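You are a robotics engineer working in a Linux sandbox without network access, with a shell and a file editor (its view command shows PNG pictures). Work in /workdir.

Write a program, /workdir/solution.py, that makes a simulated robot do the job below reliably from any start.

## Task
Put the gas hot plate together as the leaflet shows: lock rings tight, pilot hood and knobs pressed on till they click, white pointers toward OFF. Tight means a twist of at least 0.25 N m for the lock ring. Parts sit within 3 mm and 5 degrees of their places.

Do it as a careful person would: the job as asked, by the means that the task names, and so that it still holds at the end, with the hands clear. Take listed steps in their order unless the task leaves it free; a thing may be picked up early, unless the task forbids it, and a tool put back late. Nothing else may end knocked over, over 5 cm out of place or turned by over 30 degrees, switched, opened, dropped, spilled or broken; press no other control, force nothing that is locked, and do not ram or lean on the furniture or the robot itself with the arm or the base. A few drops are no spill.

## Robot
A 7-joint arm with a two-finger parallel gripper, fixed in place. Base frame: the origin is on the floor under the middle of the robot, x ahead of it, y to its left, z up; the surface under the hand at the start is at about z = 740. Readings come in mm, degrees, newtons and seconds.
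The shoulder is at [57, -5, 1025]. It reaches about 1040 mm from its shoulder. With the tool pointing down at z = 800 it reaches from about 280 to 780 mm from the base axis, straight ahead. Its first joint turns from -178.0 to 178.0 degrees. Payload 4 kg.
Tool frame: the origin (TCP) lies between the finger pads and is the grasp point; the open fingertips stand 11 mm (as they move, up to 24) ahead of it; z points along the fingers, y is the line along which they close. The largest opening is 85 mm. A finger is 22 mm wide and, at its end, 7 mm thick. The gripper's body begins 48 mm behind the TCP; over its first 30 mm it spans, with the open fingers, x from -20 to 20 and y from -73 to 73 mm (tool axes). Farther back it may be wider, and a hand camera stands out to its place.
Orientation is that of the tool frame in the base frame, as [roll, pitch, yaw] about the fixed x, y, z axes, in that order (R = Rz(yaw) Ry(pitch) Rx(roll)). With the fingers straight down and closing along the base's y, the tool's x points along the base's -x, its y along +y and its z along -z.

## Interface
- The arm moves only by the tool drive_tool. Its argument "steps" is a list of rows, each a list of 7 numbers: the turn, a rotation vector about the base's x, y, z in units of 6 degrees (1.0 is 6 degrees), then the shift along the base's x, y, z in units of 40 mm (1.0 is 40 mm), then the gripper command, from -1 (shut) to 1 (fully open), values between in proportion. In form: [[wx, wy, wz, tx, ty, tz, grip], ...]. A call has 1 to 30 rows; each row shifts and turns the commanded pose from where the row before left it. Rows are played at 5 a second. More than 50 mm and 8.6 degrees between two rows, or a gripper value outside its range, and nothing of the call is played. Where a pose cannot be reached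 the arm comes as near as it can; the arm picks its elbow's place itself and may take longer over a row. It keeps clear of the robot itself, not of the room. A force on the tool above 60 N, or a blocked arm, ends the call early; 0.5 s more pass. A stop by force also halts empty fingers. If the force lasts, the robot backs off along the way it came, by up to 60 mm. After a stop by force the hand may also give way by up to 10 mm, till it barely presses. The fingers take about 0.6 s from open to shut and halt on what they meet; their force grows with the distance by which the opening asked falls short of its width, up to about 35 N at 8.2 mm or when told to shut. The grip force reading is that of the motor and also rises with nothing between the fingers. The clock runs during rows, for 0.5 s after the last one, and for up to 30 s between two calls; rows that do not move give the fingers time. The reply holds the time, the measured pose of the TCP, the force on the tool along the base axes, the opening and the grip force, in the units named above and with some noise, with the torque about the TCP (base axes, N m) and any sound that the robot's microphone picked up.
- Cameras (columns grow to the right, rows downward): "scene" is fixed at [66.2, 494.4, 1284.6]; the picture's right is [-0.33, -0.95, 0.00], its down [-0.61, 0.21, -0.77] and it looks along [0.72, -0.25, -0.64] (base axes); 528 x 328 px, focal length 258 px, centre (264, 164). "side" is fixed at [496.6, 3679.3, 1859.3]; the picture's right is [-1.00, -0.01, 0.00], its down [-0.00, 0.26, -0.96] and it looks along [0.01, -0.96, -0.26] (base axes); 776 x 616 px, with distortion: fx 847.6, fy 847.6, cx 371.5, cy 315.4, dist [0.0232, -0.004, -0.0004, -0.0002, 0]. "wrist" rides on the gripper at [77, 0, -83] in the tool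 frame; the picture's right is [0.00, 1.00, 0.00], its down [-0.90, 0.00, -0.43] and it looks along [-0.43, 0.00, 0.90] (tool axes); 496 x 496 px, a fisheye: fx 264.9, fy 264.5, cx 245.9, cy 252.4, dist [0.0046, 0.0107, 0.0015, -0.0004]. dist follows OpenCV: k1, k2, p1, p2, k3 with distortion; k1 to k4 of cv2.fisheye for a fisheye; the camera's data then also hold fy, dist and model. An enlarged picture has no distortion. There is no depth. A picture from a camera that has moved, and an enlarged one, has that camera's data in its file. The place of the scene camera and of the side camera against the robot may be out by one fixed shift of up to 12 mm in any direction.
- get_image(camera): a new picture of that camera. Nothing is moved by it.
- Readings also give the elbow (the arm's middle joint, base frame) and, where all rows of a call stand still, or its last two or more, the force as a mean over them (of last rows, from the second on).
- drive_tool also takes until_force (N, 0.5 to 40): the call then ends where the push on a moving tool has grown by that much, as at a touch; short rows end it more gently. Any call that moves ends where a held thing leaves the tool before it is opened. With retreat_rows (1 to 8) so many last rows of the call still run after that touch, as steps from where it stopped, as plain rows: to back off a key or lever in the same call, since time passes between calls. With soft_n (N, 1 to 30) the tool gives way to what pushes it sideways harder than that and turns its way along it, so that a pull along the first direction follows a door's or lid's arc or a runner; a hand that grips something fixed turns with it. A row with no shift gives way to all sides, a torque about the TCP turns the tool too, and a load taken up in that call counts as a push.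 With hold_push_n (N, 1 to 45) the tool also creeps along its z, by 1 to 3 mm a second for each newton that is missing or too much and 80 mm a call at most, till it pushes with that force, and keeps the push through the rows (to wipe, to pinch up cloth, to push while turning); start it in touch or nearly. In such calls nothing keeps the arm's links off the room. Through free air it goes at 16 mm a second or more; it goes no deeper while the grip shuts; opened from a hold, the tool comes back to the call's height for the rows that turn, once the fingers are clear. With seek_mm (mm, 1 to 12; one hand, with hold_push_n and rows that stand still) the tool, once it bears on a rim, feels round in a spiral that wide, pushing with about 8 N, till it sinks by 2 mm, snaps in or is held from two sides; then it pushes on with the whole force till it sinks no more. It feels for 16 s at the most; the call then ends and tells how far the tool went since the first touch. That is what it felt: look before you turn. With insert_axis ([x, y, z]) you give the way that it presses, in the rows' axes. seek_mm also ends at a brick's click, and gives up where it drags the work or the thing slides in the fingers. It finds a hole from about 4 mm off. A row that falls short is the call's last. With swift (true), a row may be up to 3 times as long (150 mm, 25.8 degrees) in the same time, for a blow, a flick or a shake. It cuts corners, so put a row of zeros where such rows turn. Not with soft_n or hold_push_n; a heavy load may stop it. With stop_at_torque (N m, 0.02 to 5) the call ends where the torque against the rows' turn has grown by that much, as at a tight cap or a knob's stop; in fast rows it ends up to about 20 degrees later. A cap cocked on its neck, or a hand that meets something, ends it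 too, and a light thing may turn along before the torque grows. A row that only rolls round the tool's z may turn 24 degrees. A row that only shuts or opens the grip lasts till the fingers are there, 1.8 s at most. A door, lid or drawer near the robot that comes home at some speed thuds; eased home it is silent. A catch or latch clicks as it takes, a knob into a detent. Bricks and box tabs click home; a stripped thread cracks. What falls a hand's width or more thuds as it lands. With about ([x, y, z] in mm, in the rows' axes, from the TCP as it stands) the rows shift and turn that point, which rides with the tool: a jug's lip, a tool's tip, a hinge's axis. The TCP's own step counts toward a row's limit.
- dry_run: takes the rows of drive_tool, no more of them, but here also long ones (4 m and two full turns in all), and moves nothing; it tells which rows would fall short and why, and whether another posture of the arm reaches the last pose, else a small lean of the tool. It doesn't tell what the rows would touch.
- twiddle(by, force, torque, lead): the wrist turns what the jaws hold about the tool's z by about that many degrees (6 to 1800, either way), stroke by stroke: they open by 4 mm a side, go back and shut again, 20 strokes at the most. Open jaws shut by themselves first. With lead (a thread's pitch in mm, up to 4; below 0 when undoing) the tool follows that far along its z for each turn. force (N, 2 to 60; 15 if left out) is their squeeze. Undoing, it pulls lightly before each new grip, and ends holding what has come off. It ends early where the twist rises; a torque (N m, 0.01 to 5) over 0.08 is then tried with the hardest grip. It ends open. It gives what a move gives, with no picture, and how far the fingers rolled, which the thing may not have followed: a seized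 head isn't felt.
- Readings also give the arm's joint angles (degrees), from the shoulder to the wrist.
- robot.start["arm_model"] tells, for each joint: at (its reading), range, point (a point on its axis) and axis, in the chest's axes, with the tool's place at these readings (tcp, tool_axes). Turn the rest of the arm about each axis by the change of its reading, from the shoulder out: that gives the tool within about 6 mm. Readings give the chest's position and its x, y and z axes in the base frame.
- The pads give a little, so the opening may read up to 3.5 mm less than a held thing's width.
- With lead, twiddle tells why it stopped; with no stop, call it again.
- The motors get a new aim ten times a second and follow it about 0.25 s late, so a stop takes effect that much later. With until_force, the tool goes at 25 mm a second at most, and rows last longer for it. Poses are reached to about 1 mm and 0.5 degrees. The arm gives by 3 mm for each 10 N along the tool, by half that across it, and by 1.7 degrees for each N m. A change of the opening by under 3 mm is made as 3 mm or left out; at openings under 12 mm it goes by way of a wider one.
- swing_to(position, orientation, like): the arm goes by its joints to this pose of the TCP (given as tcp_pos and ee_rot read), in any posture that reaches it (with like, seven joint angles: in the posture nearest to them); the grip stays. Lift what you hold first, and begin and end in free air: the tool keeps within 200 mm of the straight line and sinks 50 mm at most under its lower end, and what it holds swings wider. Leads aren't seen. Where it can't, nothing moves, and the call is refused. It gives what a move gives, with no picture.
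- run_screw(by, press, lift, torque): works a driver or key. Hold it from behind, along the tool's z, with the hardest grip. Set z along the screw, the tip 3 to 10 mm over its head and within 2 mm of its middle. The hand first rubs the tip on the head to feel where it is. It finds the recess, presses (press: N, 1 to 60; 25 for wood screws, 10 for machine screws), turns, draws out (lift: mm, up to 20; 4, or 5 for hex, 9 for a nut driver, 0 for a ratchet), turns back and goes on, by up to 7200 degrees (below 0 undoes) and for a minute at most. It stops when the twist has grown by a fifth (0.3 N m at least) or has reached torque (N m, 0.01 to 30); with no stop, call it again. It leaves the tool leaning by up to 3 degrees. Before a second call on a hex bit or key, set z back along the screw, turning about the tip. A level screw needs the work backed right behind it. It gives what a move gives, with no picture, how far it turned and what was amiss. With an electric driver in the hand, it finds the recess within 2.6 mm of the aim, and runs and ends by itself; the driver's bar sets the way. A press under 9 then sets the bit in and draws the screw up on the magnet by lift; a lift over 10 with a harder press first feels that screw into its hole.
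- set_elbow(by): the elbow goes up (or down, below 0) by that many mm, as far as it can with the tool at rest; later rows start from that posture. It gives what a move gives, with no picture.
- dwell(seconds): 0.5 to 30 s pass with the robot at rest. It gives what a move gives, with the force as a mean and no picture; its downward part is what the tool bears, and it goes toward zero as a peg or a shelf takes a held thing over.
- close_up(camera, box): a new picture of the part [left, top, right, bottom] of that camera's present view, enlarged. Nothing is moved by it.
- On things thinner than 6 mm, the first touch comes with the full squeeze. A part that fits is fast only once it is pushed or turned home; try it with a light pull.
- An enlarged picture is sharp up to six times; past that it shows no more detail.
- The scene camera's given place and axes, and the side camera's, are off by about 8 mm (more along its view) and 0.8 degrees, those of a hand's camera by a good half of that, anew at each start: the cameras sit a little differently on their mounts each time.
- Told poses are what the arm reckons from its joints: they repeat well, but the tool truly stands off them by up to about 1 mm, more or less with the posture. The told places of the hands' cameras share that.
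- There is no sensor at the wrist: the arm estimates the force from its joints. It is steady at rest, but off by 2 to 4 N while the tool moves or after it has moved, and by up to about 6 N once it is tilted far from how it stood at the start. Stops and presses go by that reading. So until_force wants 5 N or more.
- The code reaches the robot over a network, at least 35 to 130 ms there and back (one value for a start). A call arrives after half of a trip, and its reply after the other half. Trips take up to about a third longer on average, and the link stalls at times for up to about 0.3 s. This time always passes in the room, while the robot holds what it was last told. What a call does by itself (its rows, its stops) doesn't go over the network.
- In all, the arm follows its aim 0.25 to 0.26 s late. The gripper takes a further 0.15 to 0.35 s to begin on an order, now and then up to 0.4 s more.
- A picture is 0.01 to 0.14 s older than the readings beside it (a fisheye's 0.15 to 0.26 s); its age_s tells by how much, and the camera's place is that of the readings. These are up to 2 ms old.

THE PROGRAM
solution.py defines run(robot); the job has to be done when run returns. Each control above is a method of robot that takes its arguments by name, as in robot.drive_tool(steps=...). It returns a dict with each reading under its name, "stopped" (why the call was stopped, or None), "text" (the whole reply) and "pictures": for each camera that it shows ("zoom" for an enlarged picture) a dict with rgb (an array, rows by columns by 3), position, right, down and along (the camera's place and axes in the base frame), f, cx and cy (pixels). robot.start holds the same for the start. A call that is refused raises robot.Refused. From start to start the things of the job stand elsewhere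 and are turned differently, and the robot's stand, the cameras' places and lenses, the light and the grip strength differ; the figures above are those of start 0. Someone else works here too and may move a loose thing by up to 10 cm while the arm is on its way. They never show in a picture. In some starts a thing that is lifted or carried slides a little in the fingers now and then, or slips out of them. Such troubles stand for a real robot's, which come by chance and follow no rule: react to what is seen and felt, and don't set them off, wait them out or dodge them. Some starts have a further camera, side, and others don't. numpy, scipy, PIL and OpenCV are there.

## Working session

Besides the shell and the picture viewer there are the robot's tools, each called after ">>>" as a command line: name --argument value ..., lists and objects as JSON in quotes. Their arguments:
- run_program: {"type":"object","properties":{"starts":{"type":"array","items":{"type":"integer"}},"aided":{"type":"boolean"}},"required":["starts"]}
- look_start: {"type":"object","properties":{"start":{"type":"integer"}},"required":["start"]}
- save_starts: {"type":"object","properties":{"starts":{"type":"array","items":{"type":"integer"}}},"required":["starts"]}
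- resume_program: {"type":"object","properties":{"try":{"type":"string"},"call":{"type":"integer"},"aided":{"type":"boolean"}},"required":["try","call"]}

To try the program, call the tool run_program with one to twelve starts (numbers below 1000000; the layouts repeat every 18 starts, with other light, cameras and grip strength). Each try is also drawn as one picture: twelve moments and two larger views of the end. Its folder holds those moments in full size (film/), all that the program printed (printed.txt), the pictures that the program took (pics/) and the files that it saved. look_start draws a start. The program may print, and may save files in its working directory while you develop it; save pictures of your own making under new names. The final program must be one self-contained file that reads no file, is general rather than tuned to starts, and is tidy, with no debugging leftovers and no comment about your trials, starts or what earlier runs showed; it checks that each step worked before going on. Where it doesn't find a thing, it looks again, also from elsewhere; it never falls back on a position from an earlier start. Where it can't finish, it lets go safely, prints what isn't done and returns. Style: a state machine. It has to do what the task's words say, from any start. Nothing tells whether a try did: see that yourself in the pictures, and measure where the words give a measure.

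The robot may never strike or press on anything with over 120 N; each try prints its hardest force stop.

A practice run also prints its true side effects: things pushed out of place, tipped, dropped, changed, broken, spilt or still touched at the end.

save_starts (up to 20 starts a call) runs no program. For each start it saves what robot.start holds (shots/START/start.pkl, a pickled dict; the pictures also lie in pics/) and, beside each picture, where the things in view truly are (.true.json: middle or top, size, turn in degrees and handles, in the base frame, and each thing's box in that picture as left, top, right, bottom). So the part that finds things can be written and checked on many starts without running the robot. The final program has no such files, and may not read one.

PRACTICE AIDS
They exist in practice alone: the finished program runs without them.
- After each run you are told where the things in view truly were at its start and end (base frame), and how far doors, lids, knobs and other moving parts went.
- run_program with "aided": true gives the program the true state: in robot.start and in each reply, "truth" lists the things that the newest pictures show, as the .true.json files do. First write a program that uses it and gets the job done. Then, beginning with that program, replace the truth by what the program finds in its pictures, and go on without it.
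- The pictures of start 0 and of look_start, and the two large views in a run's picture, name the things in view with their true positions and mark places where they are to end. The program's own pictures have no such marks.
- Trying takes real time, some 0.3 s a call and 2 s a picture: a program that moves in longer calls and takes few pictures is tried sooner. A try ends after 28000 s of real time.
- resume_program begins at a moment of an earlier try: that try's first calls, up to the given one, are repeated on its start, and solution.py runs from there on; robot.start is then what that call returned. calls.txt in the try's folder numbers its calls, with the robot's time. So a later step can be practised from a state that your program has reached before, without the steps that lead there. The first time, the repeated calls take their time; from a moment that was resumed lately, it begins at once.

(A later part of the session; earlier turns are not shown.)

```bash
cd /workdir && cat src/f_arm.py src/g_plan.py
```

```text
# ---------------------------------------------------------------- the arm

OPEN = 85.0
FLIP = np.diag([1.0, -1.0, -1.0])


def tool_axes(yaw, lean=0.0):
    """Fingers down with the camera toward `yaw`, then leaned so that they point that way."""
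    return rot_z(yaw) @ rot_y(-lean) @ FLIP


class Reach:
    """What the arm can reach with its elbow up."""

    def __init__(self, start):
        model = start["arm_model"]
        chest = Pose(start["chest position"], np.array(start["chest axes"]).T)
        points = chest @ np.array(model["point"])
        self.shoulder = np.array([*points[0, :2], points[1, 2]])
        self.upper = np.linalg.norm(points[3] - points[1])
        self.fore = np.linalg.norm(points[5] - points[3])
        self.hand = np.linalg.norm(chest @ np.array(model["tcp"]) - points[5])
        self.longest = self.upper + self.fore - 4

    def wrist(self, tool):
        return tool.p - self.hand * tool.R[:, 2] - self.shoulder

    def azimuth(self, point):
        return bearing(point - self.shoulder)

    def point(self, azimuth, radius, height):
        return np.array([*(self.shoulder + rot_z(azimuth) @ [radius, 0, 0])[:2], height])

    def polar(self, tool):
        """The wrist's azimuth and radius, the TCP's height, the lean about two axes, and the roll."""
        wrist = self.wrist(tool)
        axes = rot_z(-bearing(wrist)) @ tool.R
        swing = np.cross(-UP, axes[:, 2])
        lean = swing * angle_between(-UP, axes[:, 2]) / max(np.linalg.norm(swing), 1e-9)
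        roll = bearing(rotation(-lean) @ axes[:, 0])
        return np.array([bearing(wrist), np.hypot(*wrist[:2]), tool.p[2], lean[0], lean[1], roll])

    def from_polar(self, values):
        azimuth, radius, height, sideways, inward, roll = values
        axes = rot_z(azimuth) @ rotation([sideways, inward, 0]) @ rot_z(roll) @ FLIP
        return Pose(self.point(azimuth, radius, height) + self.hand * axes[:, 2] * [1, 1, 0], axes)

    def joints(self, tool):
        """Near joint angles for a pose, good enough to choose a posture by."""
        wrist, polar = self.wrist(tool), self.polar(tool)
        span = min(np.linalg.norm(wrist), self.longest)
        bend = np.degrees(np.arccos(np.clip((span ** 2 - self.upper ** 2 - self.fore ** 2)
                                            / (2 * self.upper * self.fore), -1, 1)))
        lift = angle_between(UP, wrist) - bearing(rot_z(bend) @ [self.fore, 0, 0] + [self.upper, 0, 0])
        return np.array([polar[0], lift, 0, bend, 0, 180 + polar[4] - lift - bend, polar[5]])

    def allows(self, tool, margin=0.0):
        if not 255 < np.linalg.norm(self.wrist(tool)) < self.longest - margin:
            return False
        joints = self.joints(tool)
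        return abs(joints[5]) < 108 and abs(joints[6]) < 160 and abs(joints[0]) < 125

    def drawn_in(self, tool, margin):
        """The pose, moved toward the robot as far as it takes to be within reach."""
        wrist = self.wrist(tool)
        excess = np.hypot(*wrist[:2]) - np.sqrt(max((self.longest - margin) ** 2 - wrist[2] ** 2, 0))
        return tool.shifted(rot_z(bearing(wrist)) @ [-max(excess, 0), 0, 0])


def eased(count):
    """Shares of a way in steps of 1 / count at most, which start and end slowly."""
    speeds = np.r_[1 / 3, 2 / 3, np.ones(max(count - 2, 0)), 2 / 3, 1 / 3] if count > 1 else np.ones(1)
    return np.cumsum(speeds) / speeds.sum()


def pace(start, end, step):
    """How many rows it takes from one pose to another."""
    return max(length(end.p - start.p) / step, length(start.turn_to(end)) / 7, 1e-6)


class Arm:
    """The robot's controls in terms of poses. `aim` is the commanded pose, `tool` the measured one."""

    def __init__(self, robot):
        self.robot, self.reply = robot, robot.start
        self.reach = Reach(robot.start)
        self.aim = self.tool
        self.asked = min(OPEN, self.opening)
        self.mount = NOMINAL_MOUNT
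        self.lens = None
        self.still = True
        self.heard = ""
        self.hold = None          # the pose, in the tool frame, of the part that is held

    @property
    def tool(self):
        return Pose(self.reply["tcp_pos"], Rotation.from_euler("xyz", self.reply["ee_rot"], degrees=True).as_matrix())

    @property
    def opening(self):
        return float(self.reply["width"])

    @property
    def force(self):
        return np.array(self.reply["ft_force"], float)

    @property
    def lost_hold(self):
        return self.hold is not None and self.opening < 1.0

    @property
    def polar(self):
        """The aim in polar terms, with the roll on the side on which the last joint stands."""
        values, last = self.reach.polar(self.aim), self.reply["joint angles"][6]
        return np.r_[values[:5], last + wrap(values[5] - last)]

    @property
    def contorted(self):
        """Whether the upper arm or the forearm is twisted far from the plain posture."""
        return max(abs(self.reply["joint angles"][index]) for index in (2, 4)) > 50

    def call(self, control, **arguments):
        try:
            self.reply = getattr(self.robot, control)(**arguments)
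        except self.robot.Refused as refusal:
            self.aim = self.tool
            raise Trouble(f"{control} was refused ({refusal})") from refusal
        self.heard += self.reply["text"]
        self.still = control == "dwell"
        return self.reply["stopped"]

    def play(self, poses, **options):
        """Drives through the poses; returns whether a touch that was asked for ended the move."""
        for first in range(0, len(poses), 30):
            rows, before = [], self.aim
            for pose in poses[first:first + 30]:
                row = [*self.aim.turn_to(pose) / 6, *(pose.p - self.aim.p) / 40, self.asked / 42.5 - 1]
                rows.append([float(value) for value in row])
                self.aim = pose
            stopped = self.call("drive_tool", steps=rows, **options)
            if self.lost_hold or (stopped and "row's line" not in stopped):
                self.aim = self.tool
                raise Trouble("the part has slipped from the fingers" if self.lost_hold else stopped)
            if stopped:
                way = self.aim.p - before.p
                self.aim = before.toward(self.aim, (self.tool.p - before.p) @ way / max(way @ way, 1e-9))
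                return True
        return False

    def arrive(self, goal):
        if length(self.tool.p - goal.p) > 5:
            self.rest()
        if length(self.tool.p - goal.p) > 8:
            self.aim = self.tool
            raise Trouble("the arm fell short")

    def follow(self, way, step):
        """A move through free air along a list of poses."""
        way = [self.aim, *way]
        paces = np.cumsum([0, *(pace(a, b, step) for a, b in zip(way, way[1:]))])
        marks = np.interp(eased(int(paces[-1]) + 1) * paces[-1], paces, range(len(way))) - 1e-9
        self.play([way[int(mark)].toward(way[int(mark) + 1], mark % 1) for mark in marks])
        self.arrive(way[-1])

    def move(self, goal, step=25.0):
        self.follow([goal], step)

    def arc(self, goal):
        """A move through free air around the robot that keeps the last joint off its stops."""
        stations = np.linspace(self.polar, self.reach.polar(goal), 21)
        self.follow([self.reach.drawn_in(self.reach.from_polar(station), 12) for station in stations], 32)

    def feel(self, goal, step, force):
        """A straight move that ends at a touch; returns whether there was one."""
        shares = np.linspace(0, 1, int(pace(self.aim, goal, step)) + 2)[1:]
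        return self.play([self.aim.toward(goal, share) for share in shares], until_force=force)

    def settle(self, goal):
        """A move after which the measured place is corrected across the table."""
        self.move(goal)
        for _ in range(3):
            miss = (goal.p - self.tool.p) * [1, 1, 0]
            if length(miss) > 0.45:
                self.move(self.aim.shifted(0.55 * miss))

    def swing(self, goal):
        """A move by the joints into the plain posture; it needs much free air."""
        euler = Rotation.from_matrix(goal.R).as_euler("xyz", degrees=True)
        self.call("swing_to", position=goal.p.tolist(), orientation=euler.tolist(),
                  like=self.reach.joints(goal).tolist())
        self.aim = goal
        self.arrive(goal)

    def push(self, force):
        """Pushes straight down from a light touch, till something clicks or the force is reached."""
        level = self.aim.p[2]
        while "snap" not in self.heard and self.force[2] < force and level - self.aim.p[2] < 1.3 * force:
            give = 0.15 * (self.force - np.clip(self.force, -5, 5)) * [1, 1, 0]
            depth = np.clip((force - self.force[2]) / 6, 1.4, 2.6)
            self.play([self.aim.shifted(share * (give - depth * UP)) for share in (0.5, 1)])
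        self.move(self.aim.shifted((self.tool.p[2] - self.aim.p[2]) * UP), 10)

    def grip(self, opening):
        self.asked = float(np.clip(opening, 0, OPEN))
        self.play([self.aim])

    def rest(self):
        if not self.still:
            self.call("dwell", seconds=0.5)

    def aimed_at(self, point, distance, axes):
        """The pose with these axes from which the camera sees the point above the fingers."""
        sight = axes @ self.mount.R @ rot_x(9) @ UP
        return Pose(point - distance * sight - axes @ self.mount.p, axes)

    def picture(self, control, name, **arguments):
        reply = getattr(self.robot, control)(camera="wrist", **arguments)
        return View(reply["pictures"][name], self.tool, self.opening, self.mount)

    def look(self):
        self.rest()
        view = self.picture("get_image", "wrist")
        self.lens = view.lens
        return view

    def zoom(self, points, margin):
        """An enlarged picture of the points and what lies within `margin` of them."""
        self.rest()
        local = (self.tool @ self.mount).local(points)
        pixels = self.lens.project(np.vstack([local + margin * side * axis for side in (-1, 1) for axis in np.eye(3)]))
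        size = 2 * self.lens.centre.mean()
        low, high = np.clip(pixels.min(0), 0, size - 50), np.clip(pixels.max(0), 40, size - 12)
        return self.picture("close_up", "zoom", box=[int(v) for v in (*low, *np.maximum(high, low + 30))])


# ---------------------------------------------------------------- what stands where

FAR = 30.0                    # gaps wider than this are all alike


class Scene:
    """The plate, the parts fitted to it and the loose ones."""

    def __init__(self, plate, palette, robot):
        self.plate, self.palette = plate, palette
        self.table = plate.p[2] - PLATE_HEIGHT
        self.body = Thing(PLATE, plate)
        middle = plate @ Pose([0, -19, -PLATE_HEIGHT], rot_z(0 if plate.local(robot)[1] < 0 else 180))
        self.leaflet = Thing(LEAFLET_ROOM, middle @ Pose([0, 165, 0], rot_x(-22)))
        self.fitted = [Thing(step.socket, plate @ Pose(step.place)) for step in leaflet_steps()
                       if step.kind in (HOOD, BOWL, KNOB)]
        self.loose = []
        self.mistaken = []        # sightings that proved false from close by
        self.spots = []           # places where there is known to be table

    def gap(self, points):
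        """The least distance from the points to the table or a thing."""
        least = min(FAR, points[:, 2].min() - self.table)
        for thing in (self.body, self.leaflet, *self.fitted, *self.loose):
            near = points[np.linalg.norm(points - thing.middle, axis=1) < thing.kind.extent + FAR]
            if len(near):
                least = min(least, clearance(thing.kind.solids, thing.pose.local(near)).min() - thing.doubt)
        return least

    def of_kind(self, kind):
        return [thing for thing in self.loose if thing.kind is kind]

    def plate_distance(self, point):
        """How far the point is from the plate as seen from above; below 0 over it."""
        x, y, _ = self.plate.local(point)
        return max(abs(x) - 180, y - 86, -140 - y)

    def levels(self, thing):
        """The heights of the surfaces on which a thing may have come to rest."""
        distance, reach = self.plate_distance(thing.middle), thing.kind.extent + thing.doubt
        levels = [level for level, near in ((self.table, distance > -reach - 10), (self.plate.p[2], distance < reach))
                  if near]
        for other in self.fitted:
            top = other.skin[:, 2].max()
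            if (flat_distance(other.middle, thing.middle) < other.kind.radius + reach
                    and all(abs(top - level) > 15 for level in levels)):
                levels.append(top)
        return levels

    def suspect(self, view, pixel, kind, score):
        """A part that shows at a pixel; near the plate's edge it is in doubt on which level it lies."""
        places = [view.on_plane(pixel, level + kind.middle[2]) for level in (self.plate.p[2], self.table)]
        distance = self.plate_distance(places[0])
        if abs(distance) < kind.radius / 2 + 5:
            return Thing(kind, Pose(np.mean(places, axis=0) - kind.middle), score, 35)
        return Thing(kind, Pose(places[int(distance > 0)] - kind.middle), score, 12)

    def hazard(self, point):
        """How bad it would be for a part to fall here."""
        outline = np.vstack([self.body.skin[::50], *self.spots])[:, :2].astype(np.float32)
        beyond = -cv2.pointPolygonTest(cv2.convexHull(outline), point[:2].tolist(), True)
        return 8 * ramp(beyond, -10, 30) + sum(thing.kind.top / 20 for thing in self.loose
                                               if flat_distance(thing.middle, point) < thing.kind.extent + 20)

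    def blocker(self, part):
        """The nearest of the loose things that stand close by a part and were not yet made out, or None."""
        def room(thing):
            return flat_distance(thing.middle, part.middle) - thing.kind.radius - part.kind.radius

        return min((thing for thing in self.loose if thing.doubt and room(thing) < 45), key=room, default=None)

    def plausible(self, thing):
        x, y, _ = self.leaflet.pose.local(thing.middle)
        return (self.plate_distance(thing.middle) > 5 and (abs(x) > 240 or y < -10)
                and not any(other.kind is thing.kind and overlap(thing, other) for other in self.mistaken))

    def gone(self, view, thing):
        """Whether the view shows bare table where the thing was."""
        points = thing.middle + disc(thing.kind.radius)
        return (view.sees(points).all() and view.pixel_size(thing.middle) < 2
                and self.palette.share("table", view.colours(points)).mean() > 0.92)

    def update(self, view, kinds):
        """Takes in what a picture shows of the loose parts of these kinds."""
        view = view.behind([self.body, *self.fitted])
        seen = [thing for thing in find_parts(view, kinds, self.palette, self.table) if self.plausible(thing)]
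        known = [thing for thing in self.loose if thing.kind in kinds and not self.gone(view, thing)]
        self.loose = distinct(seen + known, lambda thing: thing.score + 0.15 * (thing in seen))
        self.spots += [thing.middle for thing in self.loose if thing in seen and thing.score > 0.8
                       and all(flat_distance(thing.middle, spot) > 40 for spot in self.spots)]

    def enter(self, part):
        """Takes in a part that was made out from close by, in place of the sightings that it gave rise to."""
        self.loose = [thing for thing in self.loose if thing.kind.colour != part.kind.colour
                      or thing.kind.radius > 1.5 * part.kind.radius
                      or flat_distance(thing.middle, part.middle) > part.kind.radius] + [part]


# ---------------------------------------------------------------- planning grasps and ways

SPARE = 16.0                  # by how much the jaws open wider than a part
FLOOR = 40.0                  # ways stay this high over the table, above any small part that was moved
PITCHES = sorted(range(-180, 180, 5), key=abs)
PAD_SPOTS = np.array([[x, 0, z] for x in range(-10, 11) for z in np.arange(-22, 4, 0.5)])


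def grasp(thing, grip, turn, pitch):
    """The tool pose whose pads cover most of a grip's patch, and the share that they cover."""
    frame, axes = thing.pose @ grip.frame @ Pose(R=rot_z(turn)), tool_axes(0, pitch)
    centre = np.array([np.mean(grip.xs), grip.y, np.mean(grip.zs)])
    patch = (grid(np.unique(np.linspace(*grip.xs, 5)), [grip.y], 0)[:, None]
             + np.outer(np.linspace(*grip.zs, 8), UP)).reshape(-1, 3)
    on_pad = PAD_SPOTS[:, None] + (patch - centre) @ axes
    cover = ramp(np.minimum(11 - np.abs(on_pad[..., 0]), -on_pad[..., 2]), -1, 2).mean(1)
    corners = centre + (np.array([[-11, 0, 0], [11, 0, 0]]) - PAD_SPOTS[:, None]) @ axes.T
    cover *= np.all(((corners[..., 2] > grip.zs[0] - 0.3) | (abs(pitch) > 90))
                    & ((frame @ corners)[..., 2] > thing.skin[:, 2].min() + 1.5), axis=1)
    best = np.argmax(cover - 0.003 * np.abs(PAD_SPOTS[:, 0]))
    return frame @ Pose(centre - axes @ (PAD_SPOTS[best] + tip_reach(grip.width) * UP), axes), cover[best]


class Purpose(Enum):
    FIT = auto()
    SET_ASIDE = auto()
    TOW = auto()
    GIVE_BACK = auto()


@dataclass
class Plan:
    """How to hold a part (`hold` is its pose in the tool frame), whence to come at it and where to put it."""
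    cost: float
    grip: Grip
    hold: Pose
    approach: np.ndarray
    targets: list
    target: Pose              # the easiest of the targets
    purpose: Purpose = Purpose.FIT


class Planner:
    """Chooses tool poses that the arm reaches with ease and that keep the hand clear."""

    def __init__(self, scene, reach):
        self.scene, self.reach = scene, reach
        self.failed = []

    def strain(self, tool):
        lean = angle_between(-UP, tool.R[:, 2])
        if lean > 66 or not (self.reach.allows(tool, 3) and self.reach.allows(tool.shifted(22 * UP))):
            return np.inf
        *_, sideways, _, roll = self.reach.polar(tool)
        span = length(self.reach.wrist(tool))
        stretch = ramp(self.reach.longest - span, 36, 3) + ramp(span, 310, 250)
        repeats = sum(length(tool.p - pose.p) < 25 and length(tool.turn_to(pose)) < 18 for pose in self.failed)
        return (lean / 20) ** 2 + (sideways / 30) ** 2 + (roll / 110) ** 4 + 8 * stretch ** 2 + 3 * repeats

    def crowding(self, tool, opening):
        fingers, body = (tool @ points for points in hand_points(round(opening)))
        body_gap = self.scene.gap(body)
        finger_gap = self.scene.gap(fingers + UP) if body_gap > 2 else 0
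        if finger_gap < 1.1:
            return np.inf
        return 4 * ramp(body_gap, 18, 5) ** 2 + 12 * ramp(body_gap, 5, 2) + 4 * ramp(finger_gap, 2.5, 1.1)

    def easiest(self, tools, opening, bound=np.inf):
        """The cost and the index of the best of the poses; the index is None if none is below the bound."""
        strains, best = [self.strain(tool) for tool in tools], None
        for index in np.argsort(strains):
            if strains[index] >= bound:
                break
            cost = strains[index] + self.crowding(tools[index], opening)
            if cost < bound:
                bound, best = cost, index
        return bound, best

    def approach(self, part, tool, opening):
        """A direction from which the open hand gets to a grasp without meeting anything, or None."""
        fingers, body = hand_points(round(opening))
        for way in UP, -tool.R[:, 2]:
            points = np.vstack([tool.shifted(back * way) @ np.vstack([fingers, body]) for back in (0, 12, 26, 45)])
            if clearance(part.kind.solids, part.pose.local(points)).min() > 0 and self.scene.gap(points + UP) > 1:
                return way
        return None

    def putting(self, hold, opening, targets, bound=np.inf):
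        """The cost of the easiest of the targets for a part that is held so, and that target or None."""
        targets = [target for target in targets if abs(target.R[2] @ hold.R[1]) < 0.3]
        cost, best = self.easiest([target @ hold.inverse() for target in targets], opening, bound)
        return cost, None if best is None else targets[best]

    def carry(self, part, grips, targets):
        """The best way to take a part and to put it at one of the targets, or None."""
        best, bound = None, np.inf
        for pitch, grip in product(PITCHES, grips):
            opening = grip.width + SPARE
            turns = [turn for turn in grip.turns
                     if (axes := part.pose.R @ grip.frame.R @ tool_axes(turn, pitch))[2, 2] < -0.4
                     and abs(axes[2, 1]) < 0.25 and (angle_between(-UP, axes[:, 2]) / 20) ** 2 < bound]
            tools, covers = zip(*(grasp(part, grip, turn, pitch) for turn in turns)) if turns else ((), [0])
            if min(covers) < 0.3:
                continue
            cost = 4 * (1 - min(covers)) + 2 * (not grip.steady)
            taking, pick = self.easiest(tools, opening, bound - cost)
            if pick is None:
                continue
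            hold = tools[pick].inverse() @ part.pose
            putting, target = self.putting(hold, opening, targets, bound - cost - taking)
            if target and (approach := self.approach(part, tools[pick], opening)) is not None:
                bound = cost + taking + putting
                best = Plan(bound, grip, hold, approach, targets, target)
        return best

    def fitting(self, part, step):
        seats = [self.scene.plate @ Pose(step.place + step.seat * UP, rot_z(turn)) for turn in step.turns]
        return self.carry(part, [grip for grip in part.kind.grips if grip.steady], seats)

    def free_spots(self, part):
        """Places on the table that are roomy, handy and not far from the part."""
        kind = part.kind
        spots = [(a + b) / 2 * [1, 1, 0] + self.scene.table * UP
                 for a, b in combinations_with_replacement(self.scene.spots, 2)]
        spots = [spot for spot in spots if self.scene.gap(disc(1.2 * kind.radius) + spot + 12 * UP) > 8]
        spots.sort(key=lambda spot: abs(flat_distance(spot, self.reach.shoulder) - 540) / 50
                   + flat_distance(spot, part.middle) / 100
                   - min(12, self.scene.gap(disc(kind.extent + 35) + spot + 12 * UP)))
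        return spots[:8]

    def detour(self, part, step):
        """A way to put the part down where it can be fitted from, or else more upright, or else with more room."""
        kind = part.kind
        tilts = [kind.tilts[0], *(tilt for tilt in (45, 65, 75, 90) if tilt < part.pose.tilt - 15), part.pose.tilt]
        for tilt, spot in product(tilts, self.free_spots(part)):
            middle = spot - UP * ((kind.skin - kind.middle) @ rot_y(tilt)[2]).min()
            poses = [Pose(middle, rot_z(yaw) @ rot_y(tilt)) @ Pose(-kind.middle) for yaw in range(0, 360, 30)]
            if tilt == kind.tilts[0] and kind.symmetry:
                plans = [self.fitting(Thing(kind, pose), step) for pose in poses]
                least = min((plan.cost for plan in plans if plan), default=0)
                poses = [pose for pose, plan in zip(poses, plans) if plan and plan.cost < least + 3]
            targets = [pose @ Pose(R=rot_z(roll)) for pose in poses for roll in (ALL_ROUND if tilt else [0])]
            plan = self.carry(part, kind.grips, targets)
            if plan:
                return replace(plan, purpose=Purpose.SET_ASIDE)
        return None

    def free_place(self, part, hold, opening):
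        """Where a held part can be put down as it hangs, or None."""
        axes = [rot_z(yaw) @ part.pose.R for yaw in ALL_ROUND]
        height = part.middle[2] - part.skin[:, 2].min()
        for spot in self.free_spots(part):
            poses = [Pose(spot + height * UP, R) @ Pose(-part.kind.middle) for R in axes]
            _, target = self.putting(hold, opening, poses)
            if target:
                return target
        return None

    def towing(self, part):
        """A way to draw a grate that stands far out nearer by one of its legs, or None."""
        if part.kind is not GRATE or part.pose.tilt > 3 or flat_distance(part.middle, self.reach.shoulder) < 830:
            return None
        for far, turn in product((140, 100, 60), (0, -20, 20, -40, 40)):
            target = part.pose.shifted(-far * rot_z(self.reach.azimuth(part.middle) + turn)[:, 0])
            way = [part.pose.toward(target, share) for share in np.linspace(0.2, 1, 9)]
            if all(self.scene.gap(pose @ part.kind.skin + 9 * UP) > 7 for pose in way):
                plan = self.carry(part, LEG_GRIPS, [target])
                if plan and all(self.crowding(pose @ plan.hold.inverse(), plan.grip.width) < np.inf for pose in way):
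                    return replace(plan, purpose=Purpose.TOW)
        return None

    def plan(self, part, step, due):
        """How to fit the part if it is due, or else how to move it; None if it cannot be taken."""
        self.scene.loose.remove(part)
        plan = self.fitting(part, step) if due else None
        if plan is None or plan.cost > 12:
            plan = self.towing(part) or plan or self.detour(part, step)
        self.scene.loose.append(part)
        return plan

    def lifted(self, stations, points, margin):
        """Poses at the stations, raised as far as it takes to keep the points clear; None if that cannot be."""
        def pose(station, height):
            return self.reach.drawn_in(self.reach.from_polar([*station[:2], height, *station[3:]]), margin)

        def clear(station, height):
            placed = pose(station, height) @ points
            return placed[:, 2].min() > self.scene.table + FLOOR and self.scene.gap(placed) > 16

        heights = np.arange(min(stations[0, 2], stations[-1, 2]), self.scene.table + 450, 10)
        least = np.array([next((height for height in heights if clear(station, height)), np.inf)
                          for station in stations])
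        if np.isinf(least).any():
            return None
        least[[0, -1]] = np.maximum(least[[0, -1]], stations[[0, -1], 2])
        places = np.array([pose(station, station[2]).p[:2] for station in stations])
        along = np.cumsum([0, *np.linalg.norm(np.diff(places, axis=0), axis=1)])
        heights = (least - np.maximum(np.abs(along - along[:, None]) - 20, 0)).max(1)
        if all(map(clear, stations, heights)):
            return list(map(pose, stations, heights))
        return None

    def crossing(self, start, goal, opening, load):
        """Poses from above the start to above the goal; a load goes low and, if it can, over bare table."""
        points = np.vstack([*hand_points(round(opening)), load])
        line, ways = np.linspace(start, self.reach.polar(goal), 21), []
        for inward in (0, 60, 130):
            stations = line - np.outer(np.sin(np.linspace(0, np.pi, len(line))), [0, inward, 0, 0, 0, 0])
            way = self.lifted(stations, points, 22 if len(load) else 12)
            if way and not len(load):
                return way
            if way and all(map(self.reach.allows, way)):
                ways.append(way)
        if not ways:
            raise Trouble("no clear way was found")
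        return min(ways, key=lambda way: sum(length(b.p - a.p) * (1 + self.scene.hazard(a @ load.mean(0)))
                                             for a, b in zip(way, way[1:])))
```

```bash
cd /workdir && cat src/a_geom.py src/b_parts.py
```

```text
"""Assembles the two-burner gas hot plate in the order of its leaflet.

Lengths are in mm and angles in degrees, in the base frame unless said otherwise.
"""
from collections import Counter
from copy import copy
from dataclasses import dataclass, replace
from enum import Enum, auto
from functools import lru_cache
from itertools import combinations, combinations_with_replacement, product

import cv2
import numpy as np
from scipy.optimize import least_squares
from scipy.spatial.transform import Rotation


class Trouble(Exception):
    """A step did not go as it should; the state machine looks again."""


# ---------------------------------------------------------------- geometry

UP = np.array([0.0, 0.0, 1.0])


def rotation(vector):
    """The matrix of a rotation vector given in degrees."""
    return cv2.Rodrigues(np.radians(np.asarray(vector, float)))[0]


def rot_x(angle):
    return rotation([angle, 0, 0])


def rot_y(angle):
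    return rotation([0, angle, 0])


def rot_z(angle):
    return rotation([0, 0, angle])


def turn_vector(matrix):
    return Rotation.from_matrix(matrix).as_rotvec(degrees=True)


def wrap(angle, period=360.0):
    return (angle + period / 2) % period - period / 2


def ramp(values, zero, one):
    return np.clip((values - zero) / (one - zero), 0, 1)


def bearing(vector):
    return float(np.degrees(np.arctan2(vector[1], vector[0])))


def angle_between(a, b):
    return float(np.degrees(np.arctan2(np.linalg.norm(np.cross(a, b)), np.dot(a, b))))


def length(vector):
    return float(np.linalg.norm(vector))


def flat_distance(a, b):
    return float(np.hypot(a[0] - b[0], a[1] - b[1]))


class Pose:
    """A rigid placement; `pose @ x` applies it to another pose or to points."""

    def __init__(self, p=(0.0, 0.0, 0.0), R=None):
        self.p = np.array(p, float)
        self.R = np.eye(3) if R is None else np.array(R, float)

    def __matmul__(self, other):
        if isinstance(other, Pose):
            return Pose(self.p + self.R @ other.p, self.R @ other.R)
        return np.asarray(other, float) @ self.R.T + self.p

    def inverse(self):
        return Pose(-self.R.T @ self.p, self.R.T)

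    def local(self, points):
        return (np.asarray(points, float) - self.p) @ self.R

    def shifted(self, shift):
        return Pose(self.p + shift, self.R)

    def turned(self, matrix, pivot):
        return Pose(pivot + matrix @ (self.p - pivot), matrix @ self.R)

    def turn_to(self, other):
        return turn_vector(other.R @ self.R.T)

    def toward(self, other, share):
        return Pose(self.p + share * (other.p - self.p), rotation(share * self.turn_to(other)) @ self.R)

    @property
    def yaw(self):
        return bearing(self.R[:, 0])

    @property
    def tilt(self):
        return angle_between(self.R[:, 2], UP)


def slab(start, way, low, high):
    """Where segments (0 at their start, 1 at their end) enter and leave a slab."""
    way = np.where(np.abs(way) < 1e-9, 1e-9, way)
    first, second = (low - start) / way, (high - start) / way
    return np.minimum(first, second), np.maximum(first, second)


def line_points(a, b, spacing):
    a, b = np.asarray(a, float), np.asarray(b, float)
    count = max(1, int(length(b - a) / spacing))
    points = a + np.outer((np.arange(count) + 0.5) / count, b - a)
    return points, np.tile((b - a) / length(b - a), (count, 1))


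class Tube:
    """An upright cylinder, hollow if it has a bore."""

    def __init__(self, radius, bottom, top, bore=0.0, at=(0.0, 0.0)):
        self.radius, self.bottom, self.top, self.bore = radius, bottom, top, bore
        self.at = np.array(at, float)

    def crossed(self, start, way, grow):
        enter, leave = slab(start[:, 2], way[:, 2], self.bottom - grow, self.top + grow)
        enter, leave = np.maximum(enter, 0), np.minimum(leave, 1)
        a, d = start[:, :2] - self.at, way[:, :2]
        closest = np.clip(-(a * d).sum(1) / np.maximum((d * d).sum(1), 1e-9), enter, leave)
        radii = [np.linalg.norm(a + d * t[:, None], axis=1) for t in (closest, enter, leave)]
        return ((enter < leave) & (radii[0] < self.radius + grow)
                & (np.maximum(radii[1], radii[2]) > self.bore - grow if self.bore else True))

    def distance(self, points):
        radial = np.linalg.norm(points[..., :2] - self.at, axis=-1)
        across = radial - self.radius
        if self.bore:
            across = np.maximum(across, self.bore - radial)
        along = np.maximum(self.bottom - points[..., 2], points[..., 2] - self.top)
        return (np.hypot(np.maximum(across, 0), np.maximum(along, 0))
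                + np.minimum(np.maximum(across, along), 0))

    def circle(self, radius, z, spacing):
        a = np.linspace(0, 2 * np.pi, max(12, int(2 * np.pi * radius / spacing)), endpoint=False)
        return (np.c_[self.at + radius * np.c_[np.cos(a), np.sin(a)], np.full(len(a), z)],
                np.c_[-np.sin(a), np.cos(a), 0 * a])

    def edges(self, eye, spacing):
        curves = [self.circle(r, z, spacing) for r in (self.radius, self.bore) if r
                  for z in (self.bottom, self.top)]
        way = eye[:2] - self.at
        if np.linalg.norm(way) > self.radius:
            half = np.arccos(self.radius / np.linalg.norm(way))
            for a in np.radians(bearing(way)) + np.array([-half, half]):
                xy = self.at + self.radius * np.array([np.cos(a), np.sin(a)])
                curves.append(line_points([*xy, self.bottom], [*xy, self.top], spacing))
        return curves

    def skin(self, spacing):
        heights = np.linspace(self.bottom, self.top, 2 + int((self.top - self.bottom) / spacing))
        return np.vstack([self.circle(self.radius, z, spacing)[0] for z in heights])


class Box:
    """A block given by its ranges along the three axes."""

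    def __init__(self, xs, ys, zs):
        self.low, self.high = np.sort(np.array([xs, ys, zs], float), axis=1).T

    def crossed(self, start, way, grow):
        enter, leave = slab(start, way, self.low - grow, self.high + grow)
        return np.maximum(enter.max(1), 0) < np.minimum(leave.min(1), 1)

    def distance(self, points):
        beyond = np.maximum(self.low - points, points - self.high)
        return np.linalg.norm(np.maximum(beyond, 0), axis=-1) + np.minimum(beyond.max(-1), 0)

    def edges(self, eye, spacing):
        corners = np.array([np.where(pick, self.high, self.low) for pick in np.ndindex(2, 2, 2)])
        return [line_points(a, b, spacing) for a, b in combinations(corners, 2) if (a != b).sum() == 1]

    def skin(self, spacing):
        ticks = [np.linspace(a, b, 2 + int((b - a) / spacing)) for a, b in zip(self.low, self.high)]
        points = np.stack(np.meshgrid(*ticks), -1).reshape(-1, 3)
        return points[self.distance(points) > -1e-6]


class Mark:
    """A rectangle painted on a part, about the origin of its own frame."""

    def __init__(self, frame, wide, long):
        self.corners = frame @ (np.array([[1, 1, 0], [-1, 1, 0], [-1, -1, 0], [1, -1, 0]]) * [wide, long, 0] / 2)

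    def edges(self, eye, spacing):
        return [line_points(a, b, spacing / 2) for a, b in zip(self.corners, np.roll(self.corners, 1, 0))]


def crossed(solids, start, end, grow=0.0):
    """Which of the segments from `start` to `end` pass through any of the solids."""
    start, end = np.broadcast_arrays(start, end)
    return np.any([solid.crossed(start, end - start, grow) for solid in solids], axis=0)


def clearance(solids, points):
    return np.min([solid.distance(points) for solid in solids], axis=0)


# ---------------------------------------------------------------- the hand's shape

def tip_reach(opening):
    """How far the fingertips stand ahead of the TCP."""
    return float(np.interp(opening, [0, 10, 25, 40, 55, 70, 85], [23.8, 24.3, 23.8, 22.3, 19.8, 16.0, 10.8]))


def mirrored(blocks):
    return [Box((-wide, wide), side * np.array(ys), zs) for wide, ys, zs in blocks for side in (-1, 1)]


@lru_cache(maxsize=None)
def gripper_solids(opening):
    """The fingers, and the links with the palm, in the tool frame."""
    tip, half = tip_reach(opening), opening / 2
    fingers = mirrored([(11, (half, half + 7), (tip - 38, tip)), (9, (half + 7, half + 13.5), (tip - 38, tip - 7))])
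    elbow = 61.5 + opening / 12
    links = mirrored([(19, (max(half - 2, 0), half + 22), (tip - 44, tip - 35)),
                      (19, (max(half - 2, 0), half + 32), (tip - 57, tip - 44)),
                      (19, (min(half, 12), max(half + 32, (half + 32 + elbow) / 2)), (tip - 70, tip - 57)),
                      (19, (min(half, 12), max(half + 32, elbow)), (-95, tip - 70))])
    return fingers, links + [Box((-20, 20), (-38, 38), (-90, -48))]


def hand_hides(points, eye, opening, grow=2.0):
    """Which points the gripper hides from the eye; all in the tool frame."""
    fingers, links = gripper_solids(round(opening))
    return crossed(fingers + links, points, eye, grow)


@lru_cache(maxsize=None)
def hand_points(opening):
    """Points on the fingers, and on the hand's body with its camera and the wrist."""
    fingers, links = gripper_solids(opening)
    body = [Tube(40, -180, -85), Tube(48, -360, -180), Box((-58, -38), (-19, 19), (-135, -88)),
            Box((62, 98), (-16, 16), (-122, -78)), Box((30, 84), (-48, 48), (-176, -130))]
    return (np.vstack([solid.skin(6) for solid in fingers]),
            np.vstack([solid.skin(12) for solid in links] + [solid.skin(18) for solid in body]))


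# ---------------------------------------------------------------- the kit

ALL_ROUND = tuple(range(0, 360, 15))
LEGS = list(product((-69, 69), repeat=2))


@dataclass(frozen=True)
class Grip:
    """A patch of a part for the pads, which close along y of `frame` once that is turned by one of `turns`."""
    width: float
    zs: tuple
    xs: tuple = (0.0, 0.0)
    y: float = 0.0
    turns: tuple = ALL_ROUND
    steady: bool = True       # whether the part can be fitted from this grip
    frame: Pose = Pose()


@dataclass(eq=False)
class Kind:
    """A sort of part. Its frame has z up the assembled part and the origin at its lowest point."""
    name: str
    solids: list
    spacing: float = 1.5      # between the edge points that are looked for
    colour: str = "grey"
    level: float = 0.0        # height of the section by which it is known from above
    grips: tuple = ()
    symmetry: float = 0.0     # the turn that maps it on itself; 0 for any
    marks: tuple = ()
    tilts: tuple = tuple(range(0, 181, 15))   # at which it may come to lie; at the first it is laid out

    def __post_init__(self):
        self.skin = np.vstack([solid.skin(8) for solid in self.solids])
        self.top = float(self.skin[:, 2].max())
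        self.middle = UP * self.top / 2
        self.radius = float(np.abs(self.skin[:, :2]).max())
        self.extent = float(np.linalg.norm(self.skin - self.middle, axis=1).max())
        self.large = self.radius > 50

    def with_inner_edges(self):
        return replace(self, colour="grey")

    def turned_over(self, pose):
        return pose @ Pose(2 * self.level * UP, rot_x(180))


@dataclass(eq=False)
class Thing:
    """A part at a pose, with the score of its sighting and the doubt about its place."""
    kind: Kind
    pose: Pose
    score: float = 1.0
    doubt: float = 0.0

    @property
    def middle(self):
        return self.pose @ self.kind.middle

    @property
    def skin(self):
        return self.pose @ self.kind.skin


def blocked(things, points, eye):
    """Which of the points the things hide from the eye."""
    hidden = np.zeros(len(points), bool)
    for thing in things:
        hidden |= crossed(thing.kind.solids, thing.pose.local(points), thing.pose.local(eye), -0.3)
    return hidden


def grate_solids():
    solids, whole = [], (-72.75, 72.75)
    for side in (-1, 1):
        bar, prong = (side * 65.25, side * 72.75), (side * 22.7, side * 72.75)
        solids += [Box(whole, bar, (48.1, 56.2)), Box(bar, whole, (48.1, 56.2)),
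                   Box(prong, (-3.25, 3.25), (52.3, 62)), Box((-3.25, 3.25), prong, (52.3, 62))]
    return solids + [Tube(4.8, 0, 48.1, at=at) for at in LEGS]


def head_kind(name, radius, spigot):
    return Kind(name, [Tube(radius, 12, 24, bore=8.5), Tube(spigot, 0, 16)], level=15.9,
                grips=(Grip(2 * radius, (11.5, 24)),))


def cap_kind(name, radius):
    return Kind(name, [Tube(radius, 7.2, 14.4), Tube(8, 0, 7.2)], colour="dark", level=10.8,
                grips=(Grip(2 * radius, (7, 14.4)),))


HOOD = Kind("pilot hood", [Tube(9, 0, 19), Tube(4.4, -0.05, 0), Tube(6, 21.95, 22)], 0.7, "grey", 12,
            (Grip(18, (-1.5, 18)),
             Grip(22, (-7.5, 6), turns=(0, 180), steady=False, frame=Pose(11 * UP, rot_x(90) @ rot_y(90)))), 60,
            tuple(Mark(Pose(R=rot_z(turn)) @ Pose([0, 9.3, 12.5], rot_x(90)), 2, 5) for turn in range(0, 360, 60)),
            (90, 0, 180))
BOWL = Kind("drip bowl", [Tube(60.9, 0, 17, bore=58.2), Tube(60.9, 0, 3, bore=17.6)], 2.5, "dark", 2.9,
            tuple(Grip(2.7, (5, 17), y=side * 59.5) for side in (-1, 1)), tilts=tuple(range(0, 91, 10)))
RING = Kind("lock ring", [Tube(24, 0, 12, bore=17.3)], 1.5, "brass", 6, (Grip(48, (2, 12)),),
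            tilts=tuple(range(0, 91, 15)))
LARGE_HEAD, SMALL_HEAD = head_kind("large burner head", 28, 12), head_kind("small burner head", 21, 8.5)
CAPS = LARGE_CAP, SMALL_CAP = cap_kind("large burner cap", 29), cap_kind("small burner cap", 22)
GRATE = Kind("pan grate", grate_solids(), 2.5, "dark", 54,
             tuple(Grip(6.5, (52.5, 62), (side * 24, side * 44), turns=(0, 90, 180, 270)) for side in (-1, 1)), 90,
             tilts=(0, 10, 20, 30, 40))
LEG_GRIPS = [Grip(9.6, (12, 36), frame=Pose([*at, 0])) for at in LEGS]
KNOB = Kind("gas knob", [Tube(18, 0, 13.8, bore=17), Tube(18, 0, 13), Tube(3.2, -0.05, 0),
                         Box((-5.85, 5.85), (-16.05, 16.05), (13, 27))], 1.0, "red", 12.9,
            (*(Grip(11.5, (14.6, 26.7), (-10, 10), turns=(turn,)) for turn in (90, 270)),
             Grip(36, (2, 13.6), steady=False),
             Grip(27, (-12, 12), (-5, 5), turns=(0, 180), steady=False, frame=Pose(13.5 * UP, rot_x(90)))), 360,
            (Mark(Pose([0, 9, 27.1]), 2.8, 14.4), Mark(Pose([0, 16.45, 19], rot_x(90)), 2.8, 12)),
            (0, 20, 90, 131, 180))

PEG = Kind("cap's peg", LARGE_CAP.solids[1:], 0.7)

# The plate's frame: origin under the pilot pin on the top face, the knobs on the side of -y.
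PLATE_HEIGHT = 70.0
BURNER_X = 92.0
STEM_Y = -112.0
HOLE_RADIUS = 5.5
HOLES = np.array([[side * BURNER_X + x, y, 0] for side in (-1, 1) for x, y in LEGS])
PLATE_TOP = Kind("top", [Box((-180, 180), (-140, 86), (-1, 0))], 4)
PLATE = Kind("hot plate", [Box((-180, 180), (-140, 86), (-PLATE_HEIGHT, 0)),
                           Box((-180, 180), (86, 102), (-PLATE_HEIGHT, -20))])
PIN = Kind("pilot pin", [Tube(9, 0, 4), Tube(3.9, 4, 17), Tube(2.85, 17, 18.3)], 0.7)
LARGE_POST, SMALL_POST = (Kind("burner post", [Tube(17, 0, 22, bore=bore)]) for bore in (12.4, 9.1))
STEM = Kind("valve stem", [Tube(9.1, 0, 3), Tube(3.1, 3, 13), Tube(1.9, 13, 13.7)], 0.7)
LEAFLET_ROOM = Kind("room for the leaflet", [Box((-260, 260), (0, 160), (0, 300))])
SOCKETS = Kind("leg holes", [Tube(HOLE_RADIUS, -0.05, 0, at=at) for at in LEGS], 1.0, symmetry=90)


@dataclass(frozen=True)
class Step:
    """A part and where it goes: onto a socket at `place`, which it meets `entry` above its seat."""
    kind: Kind
    socket: Kind
    place: tuple
    seat: float               # above the socket's origin
    entry: float
    slack: float              # how far above its seat it may stop and yet have gone on
    clicks: bool = False
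    turns: tuple = ALL_ROUND  # the ways round that the part may go on

    @property
    def needs_fastening(self):
        return self.clicks or self.kind is RING


def leaflet_steps():
    """The large burner is the left one as seen from the knobs."""
    burners = (-BURNER_X, LARGE_POST, LARGE_HEAD, LARGE_CAP), (BURNER_X, SMALL_POST, SMALL_HEAD, SMALL_CAP)
    return [Step(HOOD, PIN, (0, 0, 0), 4, 13, 7, clicks=True),
            *(Step(BOWL, post, (x, 0, 0), 0, 22, 5.5) for x, post, _, _ in burners),
            *(Step(RING, post, (x, 0, 0), 3, 19, 13) for x, post, _, _ in burners),
            *(Step(head, post, (x, 0, 0), 10, 12, 4) for x, post, head, _ in burners),
            *(Step(cap, head, (x, 0, 10), 17, 7, 3) for x, _, head, cap in burners),
            *(Step(GRATE, SOCKETS, (x, 0, 0), -8, 8, 3, turns=(0, 90, 180, 270)) for x, *_ in burners),
            *(Step(KNOB, STEM, (x, STEM_Y, 0), 3.5, 10, 6, clicks=True, turns=(0,)) for x, *_ in burners)]
```

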